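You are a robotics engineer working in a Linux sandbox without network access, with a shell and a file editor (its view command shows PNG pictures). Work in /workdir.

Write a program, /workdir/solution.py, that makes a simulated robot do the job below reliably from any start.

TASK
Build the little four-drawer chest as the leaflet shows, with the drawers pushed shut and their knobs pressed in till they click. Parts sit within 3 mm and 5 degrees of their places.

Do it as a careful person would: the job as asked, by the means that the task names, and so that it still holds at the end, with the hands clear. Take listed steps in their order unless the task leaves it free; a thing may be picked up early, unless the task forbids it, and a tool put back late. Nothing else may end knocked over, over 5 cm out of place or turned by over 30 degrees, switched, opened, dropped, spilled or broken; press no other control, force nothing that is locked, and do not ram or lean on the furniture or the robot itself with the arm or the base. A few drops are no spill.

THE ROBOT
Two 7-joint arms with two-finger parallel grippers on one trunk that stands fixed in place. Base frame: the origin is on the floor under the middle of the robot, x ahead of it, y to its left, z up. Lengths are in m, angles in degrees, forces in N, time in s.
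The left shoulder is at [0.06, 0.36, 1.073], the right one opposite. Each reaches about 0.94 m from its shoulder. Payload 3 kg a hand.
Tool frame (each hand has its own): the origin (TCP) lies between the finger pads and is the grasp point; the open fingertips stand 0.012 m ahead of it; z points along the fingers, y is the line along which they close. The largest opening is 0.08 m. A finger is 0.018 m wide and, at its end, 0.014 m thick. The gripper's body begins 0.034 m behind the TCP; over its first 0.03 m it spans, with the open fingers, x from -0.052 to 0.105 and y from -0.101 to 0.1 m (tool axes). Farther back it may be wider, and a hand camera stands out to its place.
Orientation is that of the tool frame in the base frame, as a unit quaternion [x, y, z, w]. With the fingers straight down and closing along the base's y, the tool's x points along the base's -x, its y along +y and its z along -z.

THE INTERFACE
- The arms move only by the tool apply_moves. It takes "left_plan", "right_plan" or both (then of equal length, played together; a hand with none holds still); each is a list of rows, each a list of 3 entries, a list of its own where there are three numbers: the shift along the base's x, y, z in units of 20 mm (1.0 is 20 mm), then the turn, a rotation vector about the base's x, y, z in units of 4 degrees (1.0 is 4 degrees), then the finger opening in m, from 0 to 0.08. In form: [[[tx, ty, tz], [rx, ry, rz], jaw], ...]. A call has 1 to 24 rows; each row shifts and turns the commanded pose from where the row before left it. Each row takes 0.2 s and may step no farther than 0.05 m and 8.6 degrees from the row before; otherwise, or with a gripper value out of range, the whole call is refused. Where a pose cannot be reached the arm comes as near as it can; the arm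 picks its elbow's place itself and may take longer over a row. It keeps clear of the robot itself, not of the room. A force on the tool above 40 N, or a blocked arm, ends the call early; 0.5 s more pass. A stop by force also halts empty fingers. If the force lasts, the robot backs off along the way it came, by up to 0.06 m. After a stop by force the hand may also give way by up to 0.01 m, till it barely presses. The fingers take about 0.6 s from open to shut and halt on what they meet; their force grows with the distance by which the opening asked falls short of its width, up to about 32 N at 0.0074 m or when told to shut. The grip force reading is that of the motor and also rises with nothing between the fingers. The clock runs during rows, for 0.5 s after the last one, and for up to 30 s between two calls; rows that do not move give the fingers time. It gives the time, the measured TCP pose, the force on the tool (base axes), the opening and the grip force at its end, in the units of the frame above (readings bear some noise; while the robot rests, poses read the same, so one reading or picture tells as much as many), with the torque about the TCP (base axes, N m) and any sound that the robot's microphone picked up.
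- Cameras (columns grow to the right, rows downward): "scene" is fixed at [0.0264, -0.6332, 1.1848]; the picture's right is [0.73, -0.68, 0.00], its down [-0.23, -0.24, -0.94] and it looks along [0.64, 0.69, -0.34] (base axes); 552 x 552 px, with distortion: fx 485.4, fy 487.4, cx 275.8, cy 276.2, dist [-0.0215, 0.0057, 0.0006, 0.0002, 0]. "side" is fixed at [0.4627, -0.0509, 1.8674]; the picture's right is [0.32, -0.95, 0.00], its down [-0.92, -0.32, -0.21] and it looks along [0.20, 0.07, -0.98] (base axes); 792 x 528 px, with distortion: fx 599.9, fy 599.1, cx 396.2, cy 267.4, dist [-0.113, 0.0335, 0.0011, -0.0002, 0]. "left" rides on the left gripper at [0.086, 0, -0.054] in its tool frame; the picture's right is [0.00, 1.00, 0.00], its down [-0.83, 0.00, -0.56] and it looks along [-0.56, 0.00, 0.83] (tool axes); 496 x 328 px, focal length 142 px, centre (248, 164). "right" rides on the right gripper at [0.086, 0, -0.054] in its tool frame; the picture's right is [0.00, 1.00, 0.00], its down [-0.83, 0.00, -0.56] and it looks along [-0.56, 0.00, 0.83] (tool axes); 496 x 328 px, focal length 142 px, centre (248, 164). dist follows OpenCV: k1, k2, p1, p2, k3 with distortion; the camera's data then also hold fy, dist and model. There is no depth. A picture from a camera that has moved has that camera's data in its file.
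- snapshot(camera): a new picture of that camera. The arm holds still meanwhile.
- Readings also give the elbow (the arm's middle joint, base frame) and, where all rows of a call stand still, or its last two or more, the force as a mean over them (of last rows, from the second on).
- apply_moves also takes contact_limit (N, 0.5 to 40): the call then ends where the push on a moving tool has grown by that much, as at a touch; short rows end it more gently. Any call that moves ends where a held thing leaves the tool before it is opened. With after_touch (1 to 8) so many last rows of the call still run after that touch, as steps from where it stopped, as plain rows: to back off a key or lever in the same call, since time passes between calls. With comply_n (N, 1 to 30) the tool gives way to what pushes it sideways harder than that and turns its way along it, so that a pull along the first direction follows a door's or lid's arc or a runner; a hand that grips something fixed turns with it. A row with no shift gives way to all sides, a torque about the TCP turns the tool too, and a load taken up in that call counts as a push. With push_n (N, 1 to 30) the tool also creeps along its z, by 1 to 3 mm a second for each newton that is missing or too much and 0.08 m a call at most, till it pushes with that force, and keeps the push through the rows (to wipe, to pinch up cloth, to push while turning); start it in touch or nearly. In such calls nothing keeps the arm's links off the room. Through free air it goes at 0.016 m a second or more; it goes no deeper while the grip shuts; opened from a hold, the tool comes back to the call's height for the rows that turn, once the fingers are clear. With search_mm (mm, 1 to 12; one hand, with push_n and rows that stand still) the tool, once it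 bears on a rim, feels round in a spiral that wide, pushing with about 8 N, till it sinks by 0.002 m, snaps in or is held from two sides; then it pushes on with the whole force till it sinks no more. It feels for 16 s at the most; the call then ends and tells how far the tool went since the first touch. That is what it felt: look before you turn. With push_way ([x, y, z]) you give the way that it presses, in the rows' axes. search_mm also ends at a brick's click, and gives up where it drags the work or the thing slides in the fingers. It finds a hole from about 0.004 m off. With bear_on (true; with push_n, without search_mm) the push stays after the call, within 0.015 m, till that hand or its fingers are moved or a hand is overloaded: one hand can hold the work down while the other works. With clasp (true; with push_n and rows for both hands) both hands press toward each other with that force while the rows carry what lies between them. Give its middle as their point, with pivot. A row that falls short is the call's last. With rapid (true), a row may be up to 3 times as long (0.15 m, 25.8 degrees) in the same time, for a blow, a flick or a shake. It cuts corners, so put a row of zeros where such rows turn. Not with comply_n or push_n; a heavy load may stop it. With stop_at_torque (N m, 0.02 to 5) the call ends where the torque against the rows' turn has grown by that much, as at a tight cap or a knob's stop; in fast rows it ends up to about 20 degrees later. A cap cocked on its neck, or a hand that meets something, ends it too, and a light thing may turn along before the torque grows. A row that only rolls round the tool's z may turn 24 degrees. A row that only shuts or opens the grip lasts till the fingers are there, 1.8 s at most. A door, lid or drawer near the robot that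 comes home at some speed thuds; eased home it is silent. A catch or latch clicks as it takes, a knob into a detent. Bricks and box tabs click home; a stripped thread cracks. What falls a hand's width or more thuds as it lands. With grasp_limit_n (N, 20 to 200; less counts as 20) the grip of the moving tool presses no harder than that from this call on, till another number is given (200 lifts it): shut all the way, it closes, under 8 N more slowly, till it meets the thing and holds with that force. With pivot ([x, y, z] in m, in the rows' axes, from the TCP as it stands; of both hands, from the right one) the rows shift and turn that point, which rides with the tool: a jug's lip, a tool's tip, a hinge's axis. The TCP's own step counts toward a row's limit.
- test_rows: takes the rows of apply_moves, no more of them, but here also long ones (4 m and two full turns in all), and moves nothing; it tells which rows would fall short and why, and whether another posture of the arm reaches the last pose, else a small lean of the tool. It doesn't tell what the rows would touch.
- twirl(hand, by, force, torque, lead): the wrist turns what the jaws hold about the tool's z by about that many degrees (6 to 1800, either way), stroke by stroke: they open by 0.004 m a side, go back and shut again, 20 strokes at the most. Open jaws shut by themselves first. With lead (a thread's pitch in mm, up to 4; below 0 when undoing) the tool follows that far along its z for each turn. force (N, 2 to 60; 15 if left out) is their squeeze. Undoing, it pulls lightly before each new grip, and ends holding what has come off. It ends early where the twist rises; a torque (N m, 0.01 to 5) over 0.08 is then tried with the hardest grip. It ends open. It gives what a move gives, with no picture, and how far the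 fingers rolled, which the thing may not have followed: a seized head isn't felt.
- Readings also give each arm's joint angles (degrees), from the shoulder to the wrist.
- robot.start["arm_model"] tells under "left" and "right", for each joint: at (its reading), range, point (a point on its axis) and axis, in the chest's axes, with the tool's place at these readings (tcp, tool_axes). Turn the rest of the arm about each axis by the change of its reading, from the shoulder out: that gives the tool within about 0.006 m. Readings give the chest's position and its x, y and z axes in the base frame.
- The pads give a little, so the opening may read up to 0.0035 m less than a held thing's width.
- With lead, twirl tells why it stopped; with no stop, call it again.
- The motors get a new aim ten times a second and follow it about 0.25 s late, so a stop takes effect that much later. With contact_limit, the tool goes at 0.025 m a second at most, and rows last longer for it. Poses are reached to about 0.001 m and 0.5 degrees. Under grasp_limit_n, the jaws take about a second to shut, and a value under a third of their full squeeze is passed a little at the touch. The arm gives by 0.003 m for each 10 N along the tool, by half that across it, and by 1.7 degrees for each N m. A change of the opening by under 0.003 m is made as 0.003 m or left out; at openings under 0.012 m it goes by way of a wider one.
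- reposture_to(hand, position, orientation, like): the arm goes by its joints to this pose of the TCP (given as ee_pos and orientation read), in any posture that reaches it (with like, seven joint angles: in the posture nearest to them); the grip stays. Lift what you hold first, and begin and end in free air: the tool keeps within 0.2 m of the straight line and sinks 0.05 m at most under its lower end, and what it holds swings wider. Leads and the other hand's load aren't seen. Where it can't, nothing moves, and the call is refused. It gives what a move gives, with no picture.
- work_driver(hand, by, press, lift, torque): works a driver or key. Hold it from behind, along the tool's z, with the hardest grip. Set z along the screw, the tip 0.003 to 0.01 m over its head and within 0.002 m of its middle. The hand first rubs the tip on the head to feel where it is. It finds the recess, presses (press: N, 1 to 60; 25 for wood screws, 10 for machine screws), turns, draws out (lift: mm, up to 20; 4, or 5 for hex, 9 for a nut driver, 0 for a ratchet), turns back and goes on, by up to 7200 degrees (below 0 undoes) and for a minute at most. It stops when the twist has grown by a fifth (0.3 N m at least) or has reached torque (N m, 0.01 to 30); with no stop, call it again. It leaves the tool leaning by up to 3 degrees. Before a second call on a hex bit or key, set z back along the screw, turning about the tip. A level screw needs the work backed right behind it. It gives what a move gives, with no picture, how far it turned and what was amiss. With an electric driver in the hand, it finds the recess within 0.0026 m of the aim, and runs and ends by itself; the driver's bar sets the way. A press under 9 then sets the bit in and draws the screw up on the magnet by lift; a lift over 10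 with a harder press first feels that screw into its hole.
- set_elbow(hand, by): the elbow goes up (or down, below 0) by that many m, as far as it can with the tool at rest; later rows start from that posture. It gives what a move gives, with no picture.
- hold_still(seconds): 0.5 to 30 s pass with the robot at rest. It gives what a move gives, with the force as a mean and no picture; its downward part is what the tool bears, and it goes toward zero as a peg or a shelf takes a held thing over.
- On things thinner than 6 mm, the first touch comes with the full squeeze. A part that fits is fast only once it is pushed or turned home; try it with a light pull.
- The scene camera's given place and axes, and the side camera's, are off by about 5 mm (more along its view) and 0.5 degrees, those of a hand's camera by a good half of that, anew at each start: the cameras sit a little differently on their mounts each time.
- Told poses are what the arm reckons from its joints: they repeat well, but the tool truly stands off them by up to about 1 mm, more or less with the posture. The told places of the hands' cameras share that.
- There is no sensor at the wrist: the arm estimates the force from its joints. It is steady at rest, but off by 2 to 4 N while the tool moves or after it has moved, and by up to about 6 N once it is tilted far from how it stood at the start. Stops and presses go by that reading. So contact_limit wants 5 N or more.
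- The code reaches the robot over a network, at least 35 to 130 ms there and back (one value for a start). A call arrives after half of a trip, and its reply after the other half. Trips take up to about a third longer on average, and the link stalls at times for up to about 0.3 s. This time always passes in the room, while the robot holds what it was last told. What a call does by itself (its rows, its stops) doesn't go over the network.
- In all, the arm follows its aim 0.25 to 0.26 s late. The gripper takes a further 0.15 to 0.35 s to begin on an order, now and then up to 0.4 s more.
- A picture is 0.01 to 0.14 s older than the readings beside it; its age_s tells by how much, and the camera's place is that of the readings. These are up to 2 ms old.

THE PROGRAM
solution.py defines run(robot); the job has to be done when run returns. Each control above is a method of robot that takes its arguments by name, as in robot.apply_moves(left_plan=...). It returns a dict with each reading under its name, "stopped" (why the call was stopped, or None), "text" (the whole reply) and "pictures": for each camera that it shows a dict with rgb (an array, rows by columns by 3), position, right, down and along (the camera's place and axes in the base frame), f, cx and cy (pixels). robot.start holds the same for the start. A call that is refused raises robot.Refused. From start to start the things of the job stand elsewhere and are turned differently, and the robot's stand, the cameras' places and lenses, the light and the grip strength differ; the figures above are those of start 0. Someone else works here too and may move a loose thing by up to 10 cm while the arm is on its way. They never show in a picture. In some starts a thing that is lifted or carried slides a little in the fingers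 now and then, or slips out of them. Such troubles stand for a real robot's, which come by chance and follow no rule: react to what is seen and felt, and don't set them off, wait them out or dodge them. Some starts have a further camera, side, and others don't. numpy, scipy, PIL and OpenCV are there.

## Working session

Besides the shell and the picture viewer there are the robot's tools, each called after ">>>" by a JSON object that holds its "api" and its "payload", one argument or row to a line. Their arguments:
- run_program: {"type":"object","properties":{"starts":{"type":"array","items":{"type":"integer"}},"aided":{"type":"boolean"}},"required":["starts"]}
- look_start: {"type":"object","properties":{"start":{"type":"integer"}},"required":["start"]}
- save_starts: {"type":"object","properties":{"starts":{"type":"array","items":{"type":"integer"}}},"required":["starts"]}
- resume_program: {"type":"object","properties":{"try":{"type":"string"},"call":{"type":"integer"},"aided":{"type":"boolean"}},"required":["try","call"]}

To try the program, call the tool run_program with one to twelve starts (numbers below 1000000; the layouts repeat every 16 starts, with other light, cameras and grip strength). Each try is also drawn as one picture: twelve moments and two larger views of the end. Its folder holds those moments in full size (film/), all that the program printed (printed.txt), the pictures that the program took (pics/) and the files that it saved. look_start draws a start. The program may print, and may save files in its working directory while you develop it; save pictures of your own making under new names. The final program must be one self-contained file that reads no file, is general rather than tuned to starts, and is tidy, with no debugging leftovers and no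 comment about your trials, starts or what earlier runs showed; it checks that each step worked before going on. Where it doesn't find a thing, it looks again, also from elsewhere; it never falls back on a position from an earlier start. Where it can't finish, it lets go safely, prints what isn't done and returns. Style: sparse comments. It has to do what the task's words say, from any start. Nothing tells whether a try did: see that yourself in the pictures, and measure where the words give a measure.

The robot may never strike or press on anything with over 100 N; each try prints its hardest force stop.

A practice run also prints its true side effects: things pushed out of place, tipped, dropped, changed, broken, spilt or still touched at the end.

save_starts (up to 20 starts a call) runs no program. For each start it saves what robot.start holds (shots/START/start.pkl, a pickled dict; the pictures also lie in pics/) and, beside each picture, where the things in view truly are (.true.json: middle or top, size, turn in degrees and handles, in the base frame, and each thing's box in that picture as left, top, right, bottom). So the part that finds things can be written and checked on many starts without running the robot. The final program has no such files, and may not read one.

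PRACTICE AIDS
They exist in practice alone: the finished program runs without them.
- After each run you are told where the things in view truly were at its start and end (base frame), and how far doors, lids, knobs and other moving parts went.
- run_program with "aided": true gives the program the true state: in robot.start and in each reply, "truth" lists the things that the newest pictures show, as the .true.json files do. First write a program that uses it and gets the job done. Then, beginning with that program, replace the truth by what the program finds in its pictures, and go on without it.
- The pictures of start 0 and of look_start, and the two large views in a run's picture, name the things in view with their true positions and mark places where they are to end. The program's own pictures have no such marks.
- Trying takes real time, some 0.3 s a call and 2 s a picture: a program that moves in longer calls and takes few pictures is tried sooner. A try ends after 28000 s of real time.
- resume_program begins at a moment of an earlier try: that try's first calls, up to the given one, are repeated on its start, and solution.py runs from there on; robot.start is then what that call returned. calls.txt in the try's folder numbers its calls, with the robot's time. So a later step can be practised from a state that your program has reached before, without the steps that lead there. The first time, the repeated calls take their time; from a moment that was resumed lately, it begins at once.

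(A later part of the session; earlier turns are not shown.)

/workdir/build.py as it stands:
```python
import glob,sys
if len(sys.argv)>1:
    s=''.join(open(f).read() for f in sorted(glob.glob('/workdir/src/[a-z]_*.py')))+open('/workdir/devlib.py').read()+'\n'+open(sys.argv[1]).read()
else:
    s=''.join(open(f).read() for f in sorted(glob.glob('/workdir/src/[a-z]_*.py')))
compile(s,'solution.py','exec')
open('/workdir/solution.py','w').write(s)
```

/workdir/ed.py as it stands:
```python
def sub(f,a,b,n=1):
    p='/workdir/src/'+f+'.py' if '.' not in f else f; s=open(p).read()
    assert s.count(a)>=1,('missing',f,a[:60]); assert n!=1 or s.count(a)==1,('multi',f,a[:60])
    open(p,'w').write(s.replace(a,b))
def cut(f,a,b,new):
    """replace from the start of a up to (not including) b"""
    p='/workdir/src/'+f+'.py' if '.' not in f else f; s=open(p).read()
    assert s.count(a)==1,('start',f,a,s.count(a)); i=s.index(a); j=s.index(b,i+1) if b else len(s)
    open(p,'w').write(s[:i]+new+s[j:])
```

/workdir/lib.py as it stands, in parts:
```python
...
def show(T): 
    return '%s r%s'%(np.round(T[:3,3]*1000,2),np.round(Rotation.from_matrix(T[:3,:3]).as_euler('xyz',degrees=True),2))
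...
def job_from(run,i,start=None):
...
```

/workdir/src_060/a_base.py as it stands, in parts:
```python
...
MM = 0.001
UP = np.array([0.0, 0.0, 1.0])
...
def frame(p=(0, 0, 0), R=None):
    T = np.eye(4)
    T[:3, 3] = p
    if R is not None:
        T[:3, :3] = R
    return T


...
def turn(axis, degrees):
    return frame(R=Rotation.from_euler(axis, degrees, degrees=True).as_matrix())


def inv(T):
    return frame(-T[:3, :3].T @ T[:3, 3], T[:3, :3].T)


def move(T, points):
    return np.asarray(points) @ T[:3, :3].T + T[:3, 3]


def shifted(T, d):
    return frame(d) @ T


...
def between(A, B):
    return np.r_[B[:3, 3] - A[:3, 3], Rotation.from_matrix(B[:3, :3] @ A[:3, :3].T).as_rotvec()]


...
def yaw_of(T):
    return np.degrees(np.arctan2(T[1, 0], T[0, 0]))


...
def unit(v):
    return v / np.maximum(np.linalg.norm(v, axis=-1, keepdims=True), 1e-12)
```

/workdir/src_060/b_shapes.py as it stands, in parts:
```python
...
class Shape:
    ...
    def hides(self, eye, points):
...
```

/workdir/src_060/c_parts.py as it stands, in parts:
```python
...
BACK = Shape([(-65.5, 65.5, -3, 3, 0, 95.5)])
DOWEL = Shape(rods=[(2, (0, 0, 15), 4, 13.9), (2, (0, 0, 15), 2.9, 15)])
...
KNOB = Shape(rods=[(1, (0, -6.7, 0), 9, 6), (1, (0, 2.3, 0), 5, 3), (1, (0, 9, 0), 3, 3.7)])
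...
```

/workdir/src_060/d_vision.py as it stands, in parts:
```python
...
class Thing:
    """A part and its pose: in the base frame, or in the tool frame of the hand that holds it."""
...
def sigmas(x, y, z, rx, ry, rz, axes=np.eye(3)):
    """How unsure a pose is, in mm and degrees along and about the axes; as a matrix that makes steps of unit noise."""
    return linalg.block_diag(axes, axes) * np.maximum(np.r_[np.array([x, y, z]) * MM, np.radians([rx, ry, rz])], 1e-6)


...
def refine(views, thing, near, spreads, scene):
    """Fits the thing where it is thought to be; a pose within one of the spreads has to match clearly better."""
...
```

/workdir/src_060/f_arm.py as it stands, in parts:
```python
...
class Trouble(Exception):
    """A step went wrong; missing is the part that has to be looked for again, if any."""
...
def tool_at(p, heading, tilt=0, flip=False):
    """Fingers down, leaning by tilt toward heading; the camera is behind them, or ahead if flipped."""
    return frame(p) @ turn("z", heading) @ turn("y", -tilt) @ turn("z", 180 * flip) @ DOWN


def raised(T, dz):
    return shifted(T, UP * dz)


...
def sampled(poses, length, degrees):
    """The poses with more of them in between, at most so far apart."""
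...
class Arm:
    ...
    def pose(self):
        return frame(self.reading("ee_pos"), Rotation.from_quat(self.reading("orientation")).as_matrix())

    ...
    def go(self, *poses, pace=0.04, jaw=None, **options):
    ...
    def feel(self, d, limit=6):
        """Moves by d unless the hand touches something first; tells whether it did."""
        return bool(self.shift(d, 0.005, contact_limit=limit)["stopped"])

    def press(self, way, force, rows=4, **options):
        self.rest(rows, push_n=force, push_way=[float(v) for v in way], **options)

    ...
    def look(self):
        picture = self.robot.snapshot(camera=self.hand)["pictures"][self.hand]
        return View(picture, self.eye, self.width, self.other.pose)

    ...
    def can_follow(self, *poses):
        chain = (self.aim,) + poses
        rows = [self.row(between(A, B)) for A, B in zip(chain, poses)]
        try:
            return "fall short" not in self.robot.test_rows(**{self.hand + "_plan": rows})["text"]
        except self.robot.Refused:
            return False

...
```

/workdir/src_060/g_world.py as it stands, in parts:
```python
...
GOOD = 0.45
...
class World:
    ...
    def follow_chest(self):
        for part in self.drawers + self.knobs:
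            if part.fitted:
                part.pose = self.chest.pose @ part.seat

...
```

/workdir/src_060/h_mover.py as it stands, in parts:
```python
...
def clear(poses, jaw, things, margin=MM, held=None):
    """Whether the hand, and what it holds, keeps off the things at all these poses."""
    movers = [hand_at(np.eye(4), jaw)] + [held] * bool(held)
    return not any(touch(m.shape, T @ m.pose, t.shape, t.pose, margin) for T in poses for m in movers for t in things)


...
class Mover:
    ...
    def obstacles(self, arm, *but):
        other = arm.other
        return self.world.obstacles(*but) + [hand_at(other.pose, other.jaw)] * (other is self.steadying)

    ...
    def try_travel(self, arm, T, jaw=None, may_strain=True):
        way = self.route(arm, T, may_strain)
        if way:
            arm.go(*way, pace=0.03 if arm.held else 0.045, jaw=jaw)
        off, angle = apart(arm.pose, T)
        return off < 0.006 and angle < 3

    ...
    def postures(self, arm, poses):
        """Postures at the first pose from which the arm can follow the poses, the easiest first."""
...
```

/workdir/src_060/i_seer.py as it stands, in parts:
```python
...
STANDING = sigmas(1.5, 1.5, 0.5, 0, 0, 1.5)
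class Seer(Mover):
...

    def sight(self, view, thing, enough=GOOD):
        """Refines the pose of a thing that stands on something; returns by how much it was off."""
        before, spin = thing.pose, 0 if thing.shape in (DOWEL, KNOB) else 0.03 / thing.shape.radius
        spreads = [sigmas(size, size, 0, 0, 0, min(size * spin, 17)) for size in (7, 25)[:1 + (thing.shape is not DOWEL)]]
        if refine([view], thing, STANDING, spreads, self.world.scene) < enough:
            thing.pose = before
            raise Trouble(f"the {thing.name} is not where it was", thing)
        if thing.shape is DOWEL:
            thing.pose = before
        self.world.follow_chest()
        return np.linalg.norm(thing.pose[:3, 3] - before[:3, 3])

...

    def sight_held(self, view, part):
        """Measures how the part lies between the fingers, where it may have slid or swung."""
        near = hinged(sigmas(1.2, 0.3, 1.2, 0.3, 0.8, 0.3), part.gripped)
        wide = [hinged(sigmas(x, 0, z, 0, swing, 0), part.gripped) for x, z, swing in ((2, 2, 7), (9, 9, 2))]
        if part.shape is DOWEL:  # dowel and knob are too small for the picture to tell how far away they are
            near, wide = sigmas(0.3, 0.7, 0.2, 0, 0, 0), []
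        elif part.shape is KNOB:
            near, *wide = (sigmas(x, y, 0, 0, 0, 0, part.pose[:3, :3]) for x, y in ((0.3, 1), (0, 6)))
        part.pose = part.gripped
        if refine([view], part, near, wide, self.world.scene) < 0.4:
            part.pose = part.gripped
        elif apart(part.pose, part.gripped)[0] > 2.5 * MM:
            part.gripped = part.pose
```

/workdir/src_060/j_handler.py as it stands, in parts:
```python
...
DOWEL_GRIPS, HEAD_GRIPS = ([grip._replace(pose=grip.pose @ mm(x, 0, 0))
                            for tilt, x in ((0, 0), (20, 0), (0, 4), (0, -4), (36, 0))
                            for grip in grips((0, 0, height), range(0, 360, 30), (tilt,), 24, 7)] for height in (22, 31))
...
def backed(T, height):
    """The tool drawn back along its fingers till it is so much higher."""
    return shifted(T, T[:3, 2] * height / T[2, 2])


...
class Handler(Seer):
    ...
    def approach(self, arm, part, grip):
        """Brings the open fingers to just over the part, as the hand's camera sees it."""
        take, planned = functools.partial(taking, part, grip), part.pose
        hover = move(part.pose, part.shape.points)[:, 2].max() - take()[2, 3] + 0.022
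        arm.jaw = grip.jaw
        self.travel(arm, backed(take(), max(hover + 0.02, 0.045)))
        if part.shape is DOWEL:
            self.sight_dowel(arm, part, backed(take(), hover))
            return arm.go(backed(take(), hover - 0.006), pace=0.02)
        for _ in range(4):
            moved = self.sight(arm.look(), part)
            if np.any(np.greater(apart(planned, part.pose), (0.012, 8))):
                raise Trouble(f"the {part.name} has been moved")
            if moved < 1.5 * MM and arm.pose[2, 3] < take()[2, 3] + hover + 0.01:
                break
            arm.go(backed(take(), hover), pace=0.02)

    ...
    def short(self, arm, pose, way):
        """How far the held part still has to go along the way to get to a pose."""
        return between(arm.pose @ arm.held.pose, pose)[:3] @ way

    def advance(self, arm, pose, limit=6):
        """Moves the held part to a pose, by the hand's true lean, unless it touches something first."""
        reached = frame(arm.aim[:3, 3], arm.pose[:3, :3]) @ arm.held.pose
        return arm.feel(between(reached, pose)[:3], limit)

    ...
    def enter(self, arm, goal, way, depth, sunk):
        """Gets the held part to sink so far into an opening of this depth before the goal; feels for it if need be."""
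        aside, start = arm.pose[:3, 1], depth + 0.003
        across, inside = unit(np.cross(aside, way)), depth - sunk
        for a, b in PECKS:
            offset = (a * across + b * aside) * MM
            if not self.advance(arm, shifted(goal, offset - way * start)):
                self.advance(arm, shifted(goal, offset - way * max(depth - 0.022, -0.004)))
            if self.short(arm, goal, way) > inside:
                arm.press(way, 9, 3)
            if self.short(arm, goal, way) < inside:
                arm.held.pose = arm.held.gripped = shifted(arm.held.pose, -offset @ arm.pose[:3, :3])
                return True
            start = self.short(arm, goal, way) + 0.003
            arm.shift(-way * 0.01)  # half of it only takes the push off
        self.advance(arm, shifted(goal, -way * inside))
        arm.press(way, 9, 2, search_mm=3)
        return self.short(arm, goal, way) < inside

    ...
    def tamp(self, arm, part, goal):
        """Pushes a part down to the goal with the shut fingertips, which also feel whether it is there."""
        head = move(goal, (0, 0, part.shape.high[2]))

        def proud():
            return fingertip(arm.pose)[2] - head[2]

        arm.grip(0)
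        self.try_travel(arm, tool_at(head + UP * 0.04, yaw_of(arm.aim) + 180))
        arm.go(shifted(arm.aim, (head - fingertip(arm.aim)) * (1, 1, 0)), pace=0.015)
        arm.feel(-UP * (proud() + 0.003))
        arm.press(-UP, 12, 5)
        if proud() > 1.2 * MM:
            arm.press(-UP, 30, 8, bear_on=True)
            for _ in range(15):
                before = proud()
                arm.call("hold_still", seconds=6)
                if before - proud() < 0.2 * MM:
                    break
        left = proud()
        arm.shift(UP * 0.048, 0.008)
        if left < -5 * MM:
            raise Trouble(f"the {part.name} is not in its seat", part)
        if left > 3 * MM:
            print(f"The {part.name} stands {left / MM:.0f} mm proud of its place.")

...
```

View /tmp/a.png

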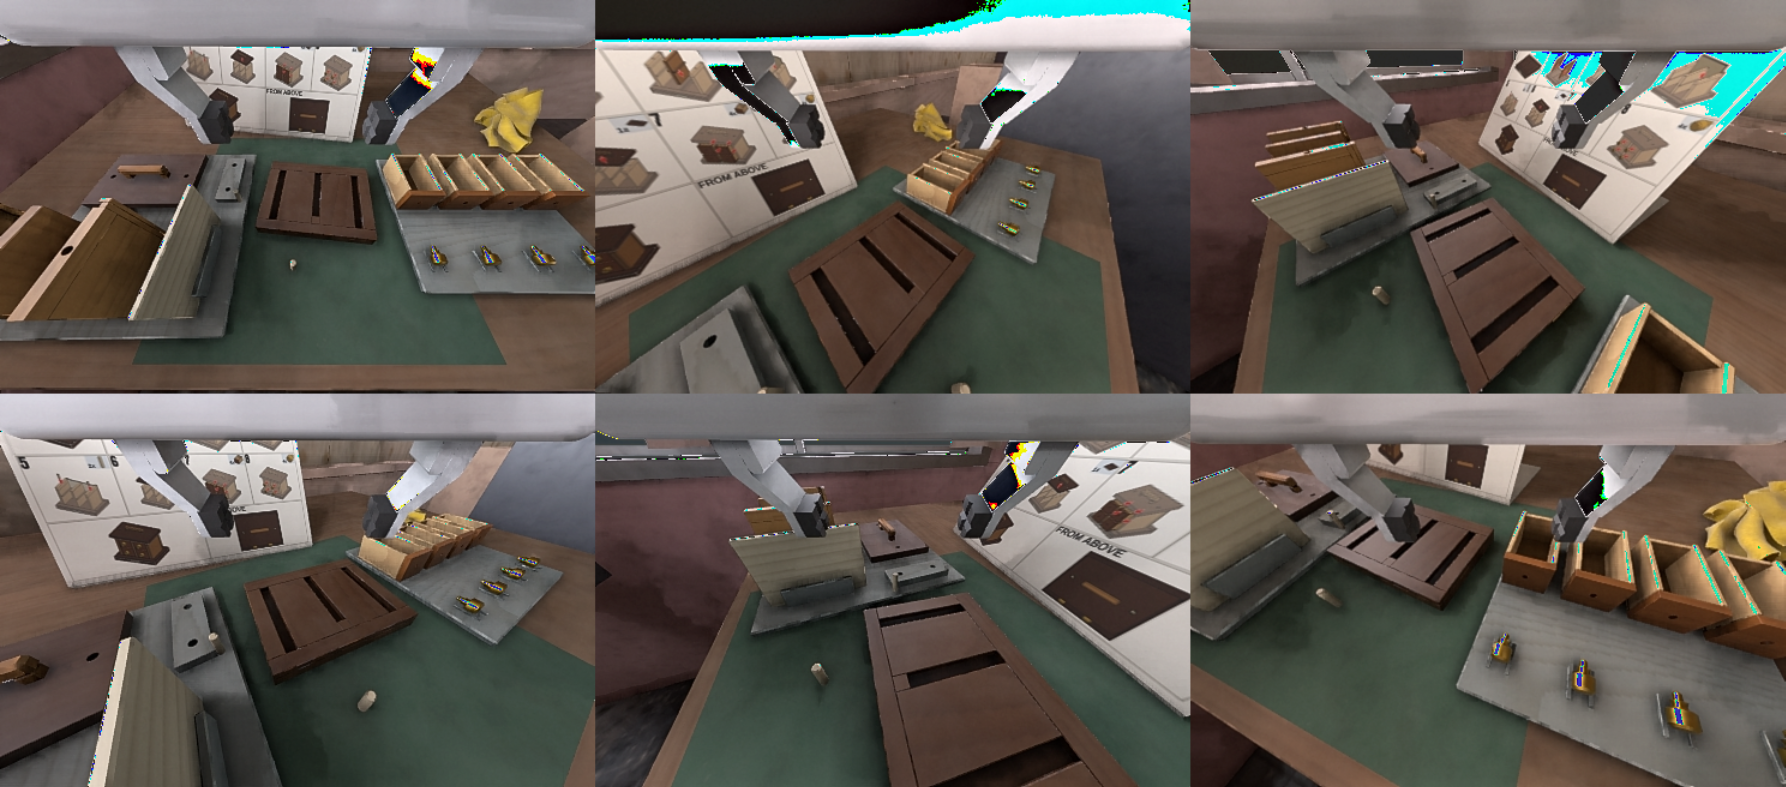

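```bash
cd /workdir && export OMP_NUM_THREADS=1 && cat src/h_mover.py && cat > g8.py <<'EOF'
from lib import *
import sys,mock
j=job_from('060_start68',0); W=j.world
print(show(W.chest.pose),show(j.station)); d=[x for x in W.dowels if not x.fitted][0]; print(show(d.pose), show(inv(W.chest.pose)@d.pose), show(inv(W.rack.pose)@d.pose))
others, walls = W.obstacles(W.chest, *W.panels), Thing("chest", W.walls, j.station)
for g in DOWEL_GRIPS+HEAD_GRIPS:
    T=d.pose@g.pose; poses=[backed(T,0.06),T,raised(T,0.11)]
    a=clear(poses,0.024,others); b=clear(sampled(poses,0.02,9),0.024,[walls],0.005)
    if a and b: print(show(g.pose),[bool(j.postures(arm,poses)) for arm in j.arms],[clear(poses,0.024,j.obstacles(arm)) for arm in j.arms])
EOF
python3 g8.py
```

```text
# ---------------------------------------------------------------- moving among the things

REST_POSTURE = np.radians([0, -6, 0, 130, 0, 55, 0])
HAND_BODY = [(-24, 24, -105, 105, -106, -33), (-55, -20, -19, 19, -83, -39), (20, 90, -15, 15, -101, -60),
             (74, 96, -14, 14, -62, -45), (80, 107, -14, 14, -80, -57), (-48, 48, -48, 48, -230, -106)]


@functools.lru_cache(None)
def hand_shape(jaw_mm):
    j = jaw_mm / 2
    finger = [(-9, 9, j, j + 14.5, -6, 12.4), (-10.5, 10.5, j + 2, j + 20, -14, -6), (-11, 11, j + 6, j + 26, -36, -14)]
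    return Shape(finger + [(a, b, -d, -c, e, f) for a, b, c, d, e, f in finger] + HAND_BODY, step=4)


def hand_at(T, jaw):
    return Thing("hand", hand_shape(round(jaw / MM)), T)


def clear(poses, jaw, things, margin=MM, held=None):
    """Whether the hand, and what it holds, keeps off the things at all these poses."""
    movers = [hand_at(np.eye(4), jaw)] + [held] * bool(held)
    return not any(touch(m.shape, T @ m.pose, t.shape, t.pose, margin) for T in poses for m in movers for t in things)


def stretch(arm, T):
    """How far the wrist is from the shoulder with the tool at T."""
    return np.linalg.norm(move(T, (0, 0, -0.21)) - arm.chain.shoulder)


def in_range(arm, poses):
    return all(stretch(arm, T) < 0.81 for T in poses)


class Mover:
    """Picks arms, postures and routes. An option is (arm, the tool poses it has to follow, a note for the caller)."""

    def __init__(self, robot):
        self.robot, self.world = robot, World()
        self.arms = make_arms(robot, self.world.bench)
        self.steadying = None

    def obstacles(self, arm, *but):
        other = arm.other
        return self.world.obstacles(*but) + [hand_at(other.pose, other.jaw)] * (other is self.steadying)

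    def nearest_arms(self, *poses):
        return sorted(self.arms, key=lambda arm: max(np.linalg.norm(T[:3, 3] - arm.chain.shoulder) for T in poses))

    def home(self, arm):
        heading, (x, y, _) = yaw_of(self.world.bench.pose), arm.chain.shoulder
        return flat(x, y, self.world.level + 0.33, heading) @ tool_at((0.35, 0, 0.02), 0)

    def aloft(self, arm, T):
        """A pose over T that has room for a change of posture: high, off the leaflet and not too near the shoulder."""
        bench = self.world.bench.pose
        x, y, _ = move(inv(bench), T[:3, 3])
        if arm.other is self.steadying:
            y = (y + move(inv(bench), self.home(arm)[:3, 3])[1]) / 2
        poses = [frame(move(bench, (x, y, 0.32)), T[:3, :3]) for x in np.arange(min(x, 0.1), 0.2, 0.02)]
        return next((pose for pose in poses if stretch(arm, pose) > 0.27), poses[-1])

    def routes(self, arm, B):
        """Ways to B that keep clear of things: across at the level of either end, or as little above it as may be."""
        A, things, jaw = arm.pose, self.obstacles(arm), max(arm.jaw, arm.width)
        d, levels = between(A, B), sorted((A[2, 3], B[2, 3]), reverse=True)
        inward, along = self.world.bench.pose[:3, :2].T
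        bends = [inward * (inward @ d[:3]), along * (along @ d[:3]), d[:3] / 2 - 0.08 * inward]
        halves = [np.r_[bend, d[3:] / 2] for bend in bends]
        if apart(A, B)[1] > 170:
            halves += [np.r_[bend, d[3:] / 2 - np.pi * unit(d[3:])] for bend in [d[:3] / 2] + bends]
        for margin, low in itertools.product((0.011, 0.002, 0), levels[:1 + int(abs(d[2]) > 0.03)]):
            vias = [[]] + [[nudged(A, half)] for half in halves]
            for z in np.arange(low, max(low + 0.01, self.world.level + 0.42), 0.012):
                if not vias or z > low + 0.01 and not clear([at_height(A, z), at_height(B, z)], jaw, things, 0):
                    break
                blocked = []
                for via in vias:
                    legs = [at_height(T, z) for T in [A, *via, B]]
                    checked = [A] * int(z < A[2, 3]) + legs + [B] * int(z < B[2, 3])
                    if clear(sampled(checked, 0.015, 8), jaw, things, margin, arm.held):
                        yield legs + [B]
                    else:
                        blocked.append(via)
                vias = blocked

    def route(self, arm, B, may_strain=True):
        """A way to B that the arm can follow, if possible with ease."""
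        strained = []
        for way in self.routes(arm, B):
            if self.ease(arm, [arm.pose] + way, arm.joints[None])[0] <= 0:
                strained.append(way)
            elif arm.can_follow(*way):
                return way
        return next((way for way in strained if may_strain and arm.can_follow(*way)), None)

    def try_travel(self, arm, T, jaw=None, may_strain=True):
        way = self.route(arm, T, may_strain)
        if way:
            arm.go(*way, pace=0.03 if arm.held else 0.045, jaw=jaw)
        off, angle = apart(arm.pose, T)
        return off < 0.006 and angle < 3

    def travel(self, arm, T):
        if not (self.try_travel(arm, T) or self.try_travel(arm, T)):
            raise Trouble(f"the {arm.hand} hand did not get to its place")

    def retire(self, arm):
        home = self.home(arm)
        if arm is not self.steadying and apart(arm.pose, home)[0] > 0.03:
            arm.raise_elbow()
            if not self.try_travel(arm, home, may_strain=False) and not arm.held:
                self.reposture(arm, home, REST_POSTURE)

    def leave_chest(self):
        if self.steadying:
            arm, self.steadying = self.steadying, None
            arm.shift(UP * 0.04, 0.008)
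            self.retire(arm)

    def swing_up(self, arm):
        """Lifts the hand by turning the whole arm about its shoulder, which no limit of the wrist can hinder."""
        shoulder, way = arm.chain.shoulder, [arm.pose]
        axis = unit(np.cross(arm.pose[:3, 3] - shoulder, UP))
        step = frame(shoulder, Rotation.from_rotvec(0.06 * axis).as_matrix()) @ frame(-shoulder)
        while way[-1][2, 3] < self.world.level + 0.26 and len(way) < 20:
            way.append(step @ way[-1])
        if clear(way, arm.width, self.obstacles(arm), 0.005) and arm.can_follow(*way):
            return not arm.go(*way)["stopped"]

    def reposture(self, arm, T, like):
        here, home = arm.pose, self.home(arm)[:3, 3]
        places = (home, (home + here[:3, 3]) / 2 + 0.07 * UP)
        starts = [self.aloft(arm, here)] + [frame(p, here[:3, :3]) for p in places]
        try:
            if any(self.try_travel(arm, start, may_strain=False) for start in starts) or self.swing_up(arm):
                leeway = arm.leeway(np.linspace(arm.joints, like, 9))
                return leeway.min() >= min(0, leeway[0]) and bool(arm.reposture(T, like))
        except Trouble:
            return False

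    def ease(self, arm, poses, q):
        """For each posture at the first pose: its least margin, in degrees, while it follows the poses."""
        things = self.world.obstacles(self.world.leaflet)
        worst = np.full(len(q), 25.0)
        for T in sampled(poses, 0.08, 20)[1:] or poses:
            alive = worst > 0
            if not alive.any():
                break
            q = q.copy()
            q[alive], reached, joints = arm.chain.solve(T, q[alive], 5)
            forearm = np.linspace(joints[:, 3], joints[:, 5], 4, axis=1)
            room = np.min([t.shape.distance(move(inv(t.pose), forearm)) for t in things], (0, 2)) - 0.07
            elbow = np.min([joints[:, 3, 2] - arm.chain.shoulder[2] + 0.06, 0.115 - arm.chain.swing(joints),
                            arm.leeway(q[alive]) - 0.01], 0)
            twist = 75 - np.degrees(np.abs(q[alive, 2]))
            worst[alive] = np.min([worst[alive], arm.chain.margin(q[alive]), twist, room * 500, elbow * 200], 0) * reached
        return worst

    def postures(self, arm, poses):
        """Postures at the first pose from which the arm can follow the poses, the easiest first."""
        if not in_range(arm, poses):
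            return []
        seeds = np.random.default_rng(0).uniform(*arm.chain.limits.T, (32, 7)) * (0.3, 0.5, 0.2, 1, 1, 0.8, 1)
        seeds[:, 0] += np.arctan2(*(poses[0][:2, 3] - arm.chain.shoulder[:2])[::-1])
        q, reached, _ = arm.chain.solve(poses[0], seeds, 30)
        q = q[reached & (np.abs(q[:, 2]) < 1.2)]
        ease = self.ease(arm, poses[:1] + poses, q)
        kept = []
        for i in np.argsort(10 * np.abs(q[:, 2]) + 2 * np.abs(q[:, 4]) - ease):
            if ease[i] > 3 and all(np.abs(q[i] - other).max() > 0.5 for other in kept):
                kept.append(q[i])
        return kept

    def can_do(self, arm, poses):
        way = self.route(arm, poses[0])
        onward = poses[1:2] if arm.other.held else poses[1:]  # a hand that hands something over is gone by then
        return way is not None and arm.can_follow(*way, *onward)

    def choose(self, options):
        """The first option that its arm can follow, after a change of posture if need be; None if there is none."""
        later = []
        for arm in set(self.arms) - {self.steadying}:
            arm.raise_elbow()
        for option in options:
            arm, poses, _ = option
            if not in_range(arm, poses):
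                continue
            levels = (max(arm.pose[2, 3], self.world.level + 0.18), poses[0][2, 3] + 0.03)
            ways = ([arm.pose, at_height(arm.pose, z), at_height(poses[0], z)] + poses for z in levels)
            if any(self.ease(arm, way, arm.joints[None])[0] > 3 for way in ways):
                self.retire(arm.other)
                if self.can_do(arm, poses):
                    return option
            later.append(option)
            if len(later) % 6 == 0 and (option := self.choose_posture(later[-6:])):
                return option
        return self.choose_posture(later[len(later) // 6 * 6:])

    def choose_posture(self, options):
        for option in options:
            arm, poses, _ = option
            high = self.aloft(arm, poses[0])
            for q in [] if arm.held else self.postures(arm, [high] + poses)[:2]:
                self.retire(arm.other)
                if self.reposture(arm, high, q) and self.can_do(arm, poses):
                    return option
[681.56  22.33 738.95] r[  0.    -0.   -87.79] [680.82  10.98 738.66] r[  0.    -0.   -88.86]
[752.37 128.73 747.81] r[-0. -0.  0.] [-103.58   74.87    8.86] r[-0.    0.   87.79] [133.71  33.2    9.  ] r[-0.   -0.   89.29]
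[ 0.  0. 22.] r[180.  20.  60.] [True, False] [False, False]
[ 0.  0. 31.] r[180.  20.  30.] [True, False] [False, False]
[ 0.  0. 31.] r[180.  20.  60.] [True, False] [False, False]
```

```bash
cd /workdir && python3 tv.py 060_start68 378 432 all | cut -c1-130; cat g6.py; python3 g6.py 04 05 060 2>&1 | cut -c1-170 | tail -42
```

```text
379.8 l n8 [614.2 154.4 885.4] r[-179.9 0.2 -179.3] F[-0.6 -1.5 -1.8] w220 
#S v61 back m0.79 [647.8 154.7 747.8] r[0.7] T[0.2 -0.7 1.4]
381.6 l n5 [614.2 154.1 865.9] r[-179.9 0.1 -179.3] F[-0.9 -1.4 -1.7] w220 
#S v62 back m0.69 [654.9 154.7 747.9] r[0.5] T[-6.9 -0.7 1.4]
382.6 l n1 [621.1 154.9 865.2] r[-179.9 0.1 -179.3] F[-1.5 -2.2 -2.9] w220 
#S v63 back m0.81 [654.5 154.6 747.8] r[0.7] T[-6.5 -0.6 1.4]
384.9 l n7 {cl: 6} [620.4 154.1 835.7] r[-179.9 0.2 -179.3] F[-2 -0.9 -0.3] w220 
386.0 l n1 [620.4 154.2 835.4] r[-179.9 0.2 -179.3] F[-1.8 -1 -0.3] w059 
387.0 l n2 [620.4 154.2 835.4] r[-179.9 0.2 -179.3] F[-1.8 -0.9 -0.2] w059 
388.5 l n5 [620.3 154.4 847.4] r[-179.9 0.1 -179.3] F[0 -0.6 -2.3] w059 
393.6 l n22 [724.5 53 963] r[-179.7 -0.2 90.9] F[-1.1 0.7 -2] w059 
#H v64 back m0.88 off [2 0 1.8] r[0 -2.9 -0] T[-0.2 5 -0.7]
#S v64 plinth m0.96 [677 17.8 738.9] r[-89] T[-0 -0.8 1.1]
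395.4 l n5 [724.2 50.6 954.3] r[180 -2.9 91] F[-1.2 -0.6 -0.8] w059 
#H v65 back m0.87 off [1.8 0.1 1.9] r[0.1 -2.8 -0] T[-0.2 5.6 -1]
#S v65 plinth m0.97 [676.9 17.7 738.9] r[-88.9] T[0.1 -0.7 1.1]
396.5 l n2 {cl: 6} [723.4 49.8 947.2] r[180 -2.9 91] F[-0.9 -0.8 -0.5] w059 
397.6 l n5 {cl: 6} [723.9 49.6 942.4] r[180 -2.9 91] F[-0.4 0.1 -0.5] w059 TOUCH3
398.8 l n3 {p: 9} [723.7 49.8 941.1] r[179.7 -3.3 91] F[-1 -0.6 7.9] w059 
399.5 l n1 [723.8 50 945.7] r[179.8 -2.8 91] F[-0.1 -0.5 -2] w059 
400.3 l n1 {cl: 6} [723.3 52.5 944.5] r[179.8 -2.8 91] F[-0.5 -0.1 -1.6] w059 
401.4 l n5 {cl: 6} [723.3 52.1 941.4] r[179.7 -2.8 91] F[0.6 0.7 -1.7] w059 TOUCH3
402.5 l n3 {p: 9} [723.5 51.2 939.2] r[179.7 -3.2 91.1] F[-0.1 1.2 5.5] w059 
403.3 l n1 [722.7 52 943.9] r[-179.9 -2.9 91.1] F[0.3 0.4 -3.1] w059 
404.0 l n1 {cl: 6} [724.7 48.1 942.6] r[-179.9 -2.9 91.1] F[0.4 0 -1.5] w059 
405.1 l n4 {cl: 6} [724.3 47.9 939.3] r[-179.9 -2.9 91.1] F[-0.4 -0.8 -0.8] w059 TOUCH3
406.2 l n3 {p: 9} [724.3 48.2 937.2] r[-180 -3.3 91.2] F[-0.9 -0.9 5.6] w059 
409.2 l n19 {cl: 12} [724.5 40.4 896.1] r[179.7 -3 91.1] F[-0.3 -3 -0.5] w059 TOUCH12
410.3 l n3 {p: 12} [724.5 40.5 890] r[179.5 -3.7 91.2] F[-1.2 -3.8 6.9] w059 
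412.5 l n1 [724.3 36.3 893] r[179.3 -3.9 91.1] F[-0.3 -1.6 0.3] w220 
413.3 l n1 [724.2 36.7 892.5] r[179.4 -3.8 91.2] F[-0.3 -1.3 0.1] w220 
414.8 l n5 [724.8 43.9 927.6] r[179.8 -2.8 91.1] F[-0.1 0.6 -2.6] w220 
416.0 l n1 [725.6 43.4 927.6] r[179.8 -2.8 91.1] F[-0.4 0.4 -2.5] w000 
417.4 l n3 [723.8 17.5 905.8] r[179.8 -0.1 91.1] F[-1.3 0 0.5] w101 stopped in row 3 (left hand): the force on the tool passed its
418.2 l n1 [724.8 18 905.7] r[179.8 -0.2 91.1] F[-0.6 -0.4 -1.1] w000 
419.2 l n8 {cl: 6} [725 18.3 905.7] r[179.8 -0.2 91.1] F[-0.7 0.5 1.4] w000 TOUCH2
420.8 l n5 {p: 12} [726.3 18.3 905.7] r[179.4 0 91.1] F[-0.7 0.1 11] w000 
422.9 l n8 {p: 30, bear_on: True} [728.8 17.9 905.3] r[178.3 0.3 91.1] F[-0.1 3.1 29.8] w003 
429.5 l hold_ n0 {seconds: 6} [728.7 17.7 905.3] r[178.3 0.3 91.1] F[-0.3 2.9 29.7] w003 
431.2 l n6 [724.6 18.7 931] r[180 -0.3 91.1] F[-0.4 -0.1 -2.8] w000 
#S v66 plinth m0.89 [680.1 22 739.1] r[-87.4] T[-1.1 -1 0.9]
# # fit_dowel
"""back panel: sight errors, held errors, pecks"""
import glob,re,sys,numpy as np
for f in sorted(g for r in sys.argv[1:] for g in glob.glob('runs/%s*/trace.txt'%r)):
    for part in open(f).read().split('# # ')[1:]:
        if part.startswith('fit_panel') and 'back panel' in part:
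            S=re.findall(r'sight v\d+ back panel m(\S+).*TRUE\[(.*?)\]',part); H=re.findall(r'held v\d+ back panel m(\S+) off \[(.*?)\] r\[(.*?)\].*TRUE\[(.*?)\]',part)
            if not H: continue
            L=part[part.index('held v'):].split('\n'); rows=[]
            for l in L:
                m=re.search(r'(\{.*?\}) \[(.*?)\]',l)
                if m and ('stopped' in l or 'push' in m[1]): rows.append(('p' if 'push' in m[1] else 't')+'%.0f'%(float(m[2].split()[2])-849.5))
            print(f[5:16],'S',' '.join('%.1f'%np.abs(np.array(t.split(),float)[:2]).max() for m,t in S),'H',[float(v) for v in H[-1][1].split()][::2],H[-1][2].split()[1],'e%.1f'%np.abs(np.array(H[-1][3].split(),float)[:2]).max(),' '.join(rows)[:70])
040_start33 S 1.8 1.4 H [-1.3, 0.2] 0.4 e0.6 t-0 p-0
040_start42 S 0.9 1.3 H [1.5, -0.1] -0.2 e0.8 p0
040_start44 S 0.9 0.8 H [0.5, 1.2] 0.1 e0.4 p-0
043_start34 S 0.7 0.8 H [-0.3, 0.5] 0.1 e0.1 p-1
043_start43 S 0.3 0.8 H [1.0, 1.0] -0. e0.3 p-1
043_start49 S 1.2 1.3 H [0.5, 0.1] -0.4 e0.7 p-1
043_start58 S 1.1 0.9 H [-2.6, 4.2] -0.6 e2.0 t0 p-1 p20
044_start37 S 1.0 0.9 H [1.7, 1.5] -0.4 e1.1 p0
044_start39 S 1.5 1.4 H [0.0, -0.8] -0.5 e1.5 p6 p21
044_start46 S 2.0 4.9 5.6 H [-6.6, -3.2] 0.5 e0.4 p5
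044_start65 S 0.8 1.3 H [2.1, 1.2] -3. e1.5 t1 p-1
045_start48 S 0.5 2.3 2.1 H [-1.2, -0.5] 0.7 e1.7 p-1
045_start51 S 1.4 1.1 H [1.3, -0.1] -0.5 e0.8 p-1
045_start52 S 1.6 2.2 H [-1.5, -0.7] 0.5 e1.3 p-1
045_start62 S 2.1 2.2 H [-1.2, 0.1] 0.3 e1.3 t-1 p-1
046_start55 S 1.0 1.8 H [-0.9, -0.0] 0.3 e0.2 p-0
046_start56 S 6.6 6.4 H [-7.0, -0.6] 0.5 e0.8 p-1
046_start57 S 1.2 1.2 H [1.3, -0.4] -0.6 e0.6 p0
046_start61 S 1.0 0.8 H [0.9, 0.7] -0.5 e1.1 p-2
051_start66 S 1.4 1.1 H [1.4, 0.2] -0.6 e1.0 p-2
051_start67 S 1.0 1.1 H [1.0, -0.5] -0.6 e0.5 p1
051_start68 S 0.8 0.7 H [-0.1, 0.3] 0.3 e0.2 p-2
051_start69 S 0.4 0.8 H [0.3, 0.5] 0.3 e1.0 p-1
051_start70 S 0.9 1.5 H [-1.3, 0.0] 0.4 e0.8 p-0
051_start72 S 1.5 1.7 H [1.8, 1.2] -0.1 e1.2 p0
060_start67 S 1.1 0.9 H [1.2, -0.2] -0.5 e1.0 p0
060_start68 S 0.7 6.9 6.5 H [1.8, 1.9] -2.8 e5.6 t93 p92 t92 p90 t90 p88 t47 p40 t56 p56 p56
060_start69 S 0.7 0.5 H [0.1, 0.2] 0.3 e0.7 p-0
060_start70 S 0.3 0.4 H [-0.5, -0.2] 0.3 e1.1 p0
060_start73 S 1.2 1.0 H [-0.1, 0.8] 0.4 e0.1 p-1
060_start74 S 1.4 1.5 H [0.2, 1.0] 0.1 e0.8 p-1
```

```bash
cd /workdir && cat src/d_vision.py | sed -n 1,271p | grep -n "^def \|^class \|    def " ; grep -n "def refine" -A28 src/d_vision*.py | cut -d- -f3- ; grep -n "def locate" -A25 src/d_vision*.py | cut -d- -f3-; cat w11.py
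```

```text
11:class Thing:
14:    def __init__(self, name, shape, pose=None, hand=None):
19:class Eye:
22:    def __init__(self, hand):
26:class View:
27:    def __init__(self, picture, eye, jaw, other_tool=None):
40:    def camera(self):
44:    def edge_map(self):
48:    def brass(self):
51:    def parent(self, thing):
54:    def placed(self, thing):
57:    def project(self, points):
61:    def onto_level(self, pixels, z):
67:    def sees(self, points, things=(), border=4):
84:    def sample(self, pixels, image=None):
89:    def edges(self, thing, scene=(), crowd=2.0):
107:    def find_edges(self, pixels, normals, line, reach):
130:def edge_map(image):
139:def doubled(normals):
143:def sigmas(x, y, z, rx, ry, rz, axes=np.eye(3)):
148:def hinged(spread, T):
156:def fit(views, free, scene=(), reaches=(3, 2, 1.2)):
189:def grade(thing, found):
203:def edge_errors(view, thing, points, target, normals):
215:def guesses(views, thing, spread, scene=(), count=3, tries=3000):
235:def best_fit(views, thing, poses, spread, scene=()):
245:def locate(views, thing, spread, scene=(), count=3):
249:def refine(views, thing, near, spreads, scene):
262:def calibrate_on_fingers(eye, views):
src/d_vision.py:249:def refine(views, thing, near, spreads, scene):
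    """Fits the thing where it is thought to be; a pose within one of the spreads has to match clearly better."""
    before = thing.pose
    outcomes = [(best_fit(views, thing, [before], near, scene), 0, thing.pose)]
    for spread in spreads:
        if max(match for match, *_ in outcomes) < 0.85:
            thing.pose = before
            starts = guesses(views, thing, spread, scene)
            outcomes.append((best_fit(views, thing, starts, near, scene), 0.05 + 0.05 * len(outcomes), thing.pose))
    thing.match, _, thing.pose = max(outcomes, key=lambda o: o[0] - o[1])
    return thing.match


def calibrate_on_fingers(eye, views):
    """Sets the camera's place on its hand from where the open fingers show in its pictures."""
    bare = [copy.copy(view) for view in views if view.eye is eye]
    for view in bare:
        view.fingers = view.fingers[:0]
    wires = [np.add(line, (0, bare[0].jaw / 2 / MM, 0)) * (1, side, 1) for line in FINGER_LINES for side in (-1, 1)]
    fingers, eye.pose = Thing("fingers", Shape(wires=wires), np.eye(4), eye.hand), MOUNT
    starts = guesses(bare, fingers, sigmas(10, 10, 10, 0, 0, 0), tries=12000)
    if best_fit(bare, fingers, starts, sigmas(3, 3, 3, 0, 0, 0)) > 0.4:
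        eye.pose = inv(fingers.pose) @ MOUNT
src/d_vision.py:245:def locate(views, thing, spread, scene=(), count=3):
    return best_fit(views, thing, guesses(views, thing, spread, scene, count), spread / 2, scene)


def refine(views, thing, near, spreads, scene):
    """Fits the thing where it is thought to be; a pose within one of the spreads has to match clearly better."""
    before = thing.pose
    outcomes = [(best_fit(views, thing, [before], near, scene), 0, thing.pose)]
    for spread in spreads:
        if max(match for match, *_ in outcomes) < 0.85:
            thing.pose = before
            starts = guesses(views, thing, spread, scene)
            outcomes.append((best_fit(views, thing, starts, near, scene), 0.05 + 0.05 * len(outcomes), thing.pose))
    thing.match, _, thing.pose = max(outcomes, key=lambda o: o[0] - o[1])
    return thing.match


def calibrate_on_fingers(eye, views):
    """Sets the camera's place on its hand from where the open fingers show in its pictures."""
    bare = [copy.copy(view) for view in views if view.eye is eye]
    for view in bare:
        view.fingers = view.fingers[:0]
    wires = [np.add(line, (0, bare[0].jaw / 2 / MM, 0)) * (1, side, 1) for line in FINGER_LINES for side in (-1, 1)]
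    fingers, eye.pose = Thing("fingers", Shape(wires=wires), np.eye(4), eye.hand), MOUNT
    starts = guesses(bare, fingers, sigmas(10, 10, 10, 0, 0, 0), tries=12000)
    if best_fit(bare, fingers, starts, sigmas(3, 3, 3, 0, 0, 0)) > 0.4:
"""overlay events: w11.py RUN n n n  (view numbers): the estimate after the event"""
from lib import *
import sys
d=rundir(sys.argv[1]); V,eyes=loadviews(d); E=loadall(d+'/events.pkl'); ims=[]
for n in map(int,sys.argv[2:]):
    e=[e for e in E if e['n']==n][0]; W=setworld(World(),e); v=V[n]; v.eye.pose=e['eye']; p=W.parts[e['i']]; p.pose=e['after']
    ims.append(overlay(v,[p],3,(110,390,40,290),W.scene))
while len(ims)%2: ims.append(ims[0]*0)
cv2.imwrite('/tmp/a.png',np.vstack([np.hstack(ims[i:i+2]) for i in range(0,len(ims),2)]))
```

```bash
cd /workdir && cat > /tmp/e.py <<'EOF'
import sys; sys.path.insert(0,'/workdir')
from ed import *
f='src/i_seer.py'
cut(f,'    def sight(self, view, thing, enough=GOOD):','    def sight_held(','''    def sight(self, view, thing, enough=GOOD, earlier=()):
        """Refines the pose of a thing that stands on something; returns by how much it was off."""
        before, spin = thing.pose, 0 if thing.shape in (DOWEL, KNOB) else 0.03 / thing.shape.radius
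        sizes = [7] if thing.shape is DOWEL else [7, 25]
        spreads = [sigmas(size, size, 0, 0, 0, min(size * spin, 17)) for size in sizes]
        if refine([view, *earlier], thing, STANDING, spreads, self.world.scene) < enough:
            thing.pose = before
            raise Trouble(f"the {thing.name} is not where it was", thing)
        if thing.shape is DOWEL:
            thing.pose = before
        self.world.follow_chest()
        return np.linalg.norm(thing.pose[:3, 3] - before[:3, 3])

    def side_views(self, arm, part):
        """A view of the part under the hand with the wrist rolled aside, if there is room for that."""
        here, things, middle = arm.aim, self.obstacles(arm), move(part.pose, [part.shape.middle])
        for height, angle in itertools.product((0, 0.03), (80, -80, 45, -45)):
            way = [raised(here, height), raised(here, height) @ turn("z", angle)]
            camera = move(way[1], arm.eye.pose[:3, 3])
            hidden = any(t.shape.hides(move(inv(t.pose), camera), move(inv(t.pose), middle))[0]
                         for t in things if t is not part)
            if not hidden and clear(sampled(way, 0.015, 9), arm.jaw, things, 0.005) and arm.can_follow(*way):
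                arm.go(*way)
                view = arm.look()
                arm.go(way[0], here)
                return [view]
        return []

    def sight_dowel(self, arm, dowel, here):
        """One view hardly tells how far away a dowel stands: the hand comes down to here for more."""
        views, before = [arm.look()], dowel.pose
        arm.go(here, pace=0.02)
        views += [arm.look(), *self.side_views(arm, dowel)]
        if refine(views, dowel, sigmas(2, 2, 2, 0, 0, 0), [sigmas(5, 5, 2, 0, 0, 0)], self.world.scene) < GOOD:
            dowel.pose = before
            raise Trouble("the dowel is not where it was", dowel)
        dowel.pose = frame((*dowel.pose[:2, 3], before[2, 3]), before[:3, :3])

''')
f='src/j_handler.py'
sub(f,'''        for _ in range(4):
            moved = self.sight(arm.look(), part)
''','''        sideways = self.side_views(arm, part) if part.shape is BACK else []  # it is taken edge on
        for _ in range(4):
            moved = self.sight(arm.look(), part, earlier=sideways)
''')
EOF
python3 /tmp/e.py; grep -n "self.enter(" src/*.py
```

```text
src/j_handler.py:258:            elif self.enter(arm, goal, -UP, depth, min(depth / 4, 0.007)) and self.short(arm, goal, -UP) > 2 * MM:
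src/k_job.py:269:            if self.enter(arm, goal, inward, 0.093, 0.007):
src/k_job.py:305:            for force in (12, 17, 23) if self.enter(arm, goal, inward, 0.0072, 0.0046) else ():
```

```bash
cd /workdir && cat > /tmp/e.py <<'EOF'
import sys; sys.path.insert(0,'/workdir')
from ed import *
f='src/j_handler.py'
sub(f,'''        across, inside = unit(np.cross(aside, way)), depth - sunk
''','''        across, inside = unit(np.cross(aside, way)), depth - sunk
        firm = arm.held.shape is not BACK  # a push on its corner would swing that in the fingers
''')
sub(f,'''            if self.short(arm, goal, way) > inside:
                arm.press(way, 9, 3)
''','''            if firm and self.short(arm, goal, way) > inside:
                arm.press(way, 9, 3)
''')
sub(f,'''        self.advance(arm, shifted(goal, -way * inside))
        arm.press(way, 9, 2, search_mm=3)
''','''        if firm:
            self.advance(arm, shifted(goal, -way * inside))
            arm.press(way, 9, 2, search_mm=3)
''')
sub(f,'''            elif self.enter(arm, goal, -UP, depth, min(depth / 4, 0.007)) and self.short(arm, goal, -UP) > 2 * MM:
                arm.feel(-UP * (self.short(arm, goal, -UP) + 0.004), 12)
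''','''            elif self.enter(arm, goal, -UP, depth, min(depth / 4, 0.018)):
                if self.short(arm, goal, -UP) > 2 * MM:
                    arm.feel(-UP * (self.short(arm, goal, -UP) + 0.004), 12)
            elif part.shape is BACK:
                break
''')
sub(f,'''        self.try_travel(arm, tool_at(head + UP * 0.04, yaw_of(arm.aim) + 180))
''','''        self.try_travel(arm, tool_at(head + UP * (0.04 + max(0, between(goal, part.pose)[2])), yaw_of(arm.aim) + 180))
''')
sub(f,'''        if left < -5 * MM:
''','''        if abs(left) > 5 * MM:
''')
EOF
python3 /tmp/e.py; export OMP_NUM_THREADS=1; cat mall.sh; timeout 550 sh mall.sh 2>&1 | tail -20
```

```text
export OMP_NUM_THREADS=1; cd /workdir; (python3 mock.py 0 1 2 3 4 5 6 7 > /tmp/m0.txt 2>&1 &  python3 mock.py 8 9 10 11 12 13 14 15 > /tmp/m1.txt 2>&1; wait); cat /tmp/m0.txt /tmp/m1.txt | sed 's/L:left L:righ L:midd L:back/PANELS/; s/R:knob R:knob R:knob R:knob/KNOBS/; s/ station([0-9 ]*) 0.[0-9]s//; s/hold(-*0 42 t0)/H/g' | cut -c1-400 | head -60
== 0 stroke(39) PANELS L:dowe L:dowe L:top H R:draw R:draw R:draw R:draw down H R:draw KNOBS down H R:knob | sim 665 real 13
== 1 station(100 8 20) 7.3s R:dowe* down stroke(27) R:left R:righ R:midd R:back R:dowe R:dowe R:top hold(-65 45 t30) R:draw* R:draw down hold(-65 45 t30) R:draw* R:draw down hold(-65 45 t30) R:draw* R:draw down hold(-65 45 t30) R:draw* R:knob R:knob down hold(-65 45 t30) R:knob** R:knob down hold(-65 45 t30) R:knob R:knob down hold(-65 45 t30) R:knob** | sim 906 real 44
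== 2 R:dowe down R:dowe down stroke(38) L:left* L:righ L:midd L:back L:dowe R:dowe L:top H R:draw R:draw R:draw R:draw down H R:draw* KNOBS down H R:knob | sim 742 real 17
== 3 R:dowe down stroke(36) stroke(13) PANELS L:dowe L:dowe L:top H R:draw* R:draw R:draw R:draw down H R:draw* KNOBS* | sim 665 real 14
== 4 R:dowe down stroke(46) PANELS R:dowe L:dowe L:top H R:draw R:draw R:draw* R:draw down H R:draw R:knob R:knob R:knob down H R:knob R:knob down H R:knob | sim 764 real 14
== 5 L:dowe down L:dowe down stroke(51) PANELS L:dowe L:dowe L:top H R:draw R:draw R:draw R:draw down H R:draw R:knob R:knob R:knob* R:knob down H R:knob | sim 742 real 16
== 6 stroke(12) PANELS L:dowe L:dowe L:top H R:draw* R:draw R:draw R:draw down H R:draw* R:knob R:knob R:knob* R:knob down H R:knob* | sim 658 real 12
== 7 L:dowe down stroke(11) PANELS L:dowe L:dowe L:top H R:draw* R:draw R:draw R:draw down H R:draw KNOBS* | sim 644 real 16
== 8 L:dowe down R:dowe down stroke(11) stroke(8) PANELS L:dowe R:dowe L:top H R:draw* R:draw R:draw R:draw down H R:draw* KNOBS down H R:knob* | sim 746 real 18
== 9 R:dowe down stroke(20) stroke(12) PANELS L:dowe L:dowe down L:dowe L:top H R:draw R:draw R:draw R:draw down H R:draw KNOBS* | sim 686 real 17
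== 10 L:dowe down stroke(24) PANELS L:dowe L:dowe down L:dowe L:top H R:draw R:draw R:draw R:draw down H R:draw KNOBS* | sim 667 real 17
== 11 L:dowe down stroke(21) stroke(13) L:left* L:righ L:midd L:back L:dowe L:dowe L:top H R:draw* R:draw R:draw R:draw down H R:draw KNOBS* | sim 669 real 20
== 12 L:dowe down stroke(19) L:left L:righ L:midd R:back L:dowe L:dowe L:top H R:draw* R:draw R:draw down H R:draw R:draw down H R:draw R:knob R:knob* R:knob down H R:knob R:knob down H R:knob | sim 822 real 20
== 13 L:dowe down R:dowe down stroke(33) PANELS L:dowe R:dowe L:top H R:draw R:draw R:draw R:draw down H R:draw KNOBS* | sim 702 real 14
== 14 R:dowe down R:dowe down stroke(10) PANELS L:dowe R:dowe L:top H R:draw R:draw R:draw* R:draw down H R:draw R:knob R:knob R:knob down H R:knob R:knob down H R:knob* | sim 784 real 14
== 15 R:dowe down R:dowe down stroke(12) stroke(5) PANELS R:dowe R:dowe L:top H R:draw* R:draw R:draw R:draw R:knob R:knob* R:knob down H R:knob* R:knob down H R:knob* | sim 767 real 16
```

```bash
cd /workdir && python3 build.py x0.py && cp -r src src_061
```

```text
(no output)
```

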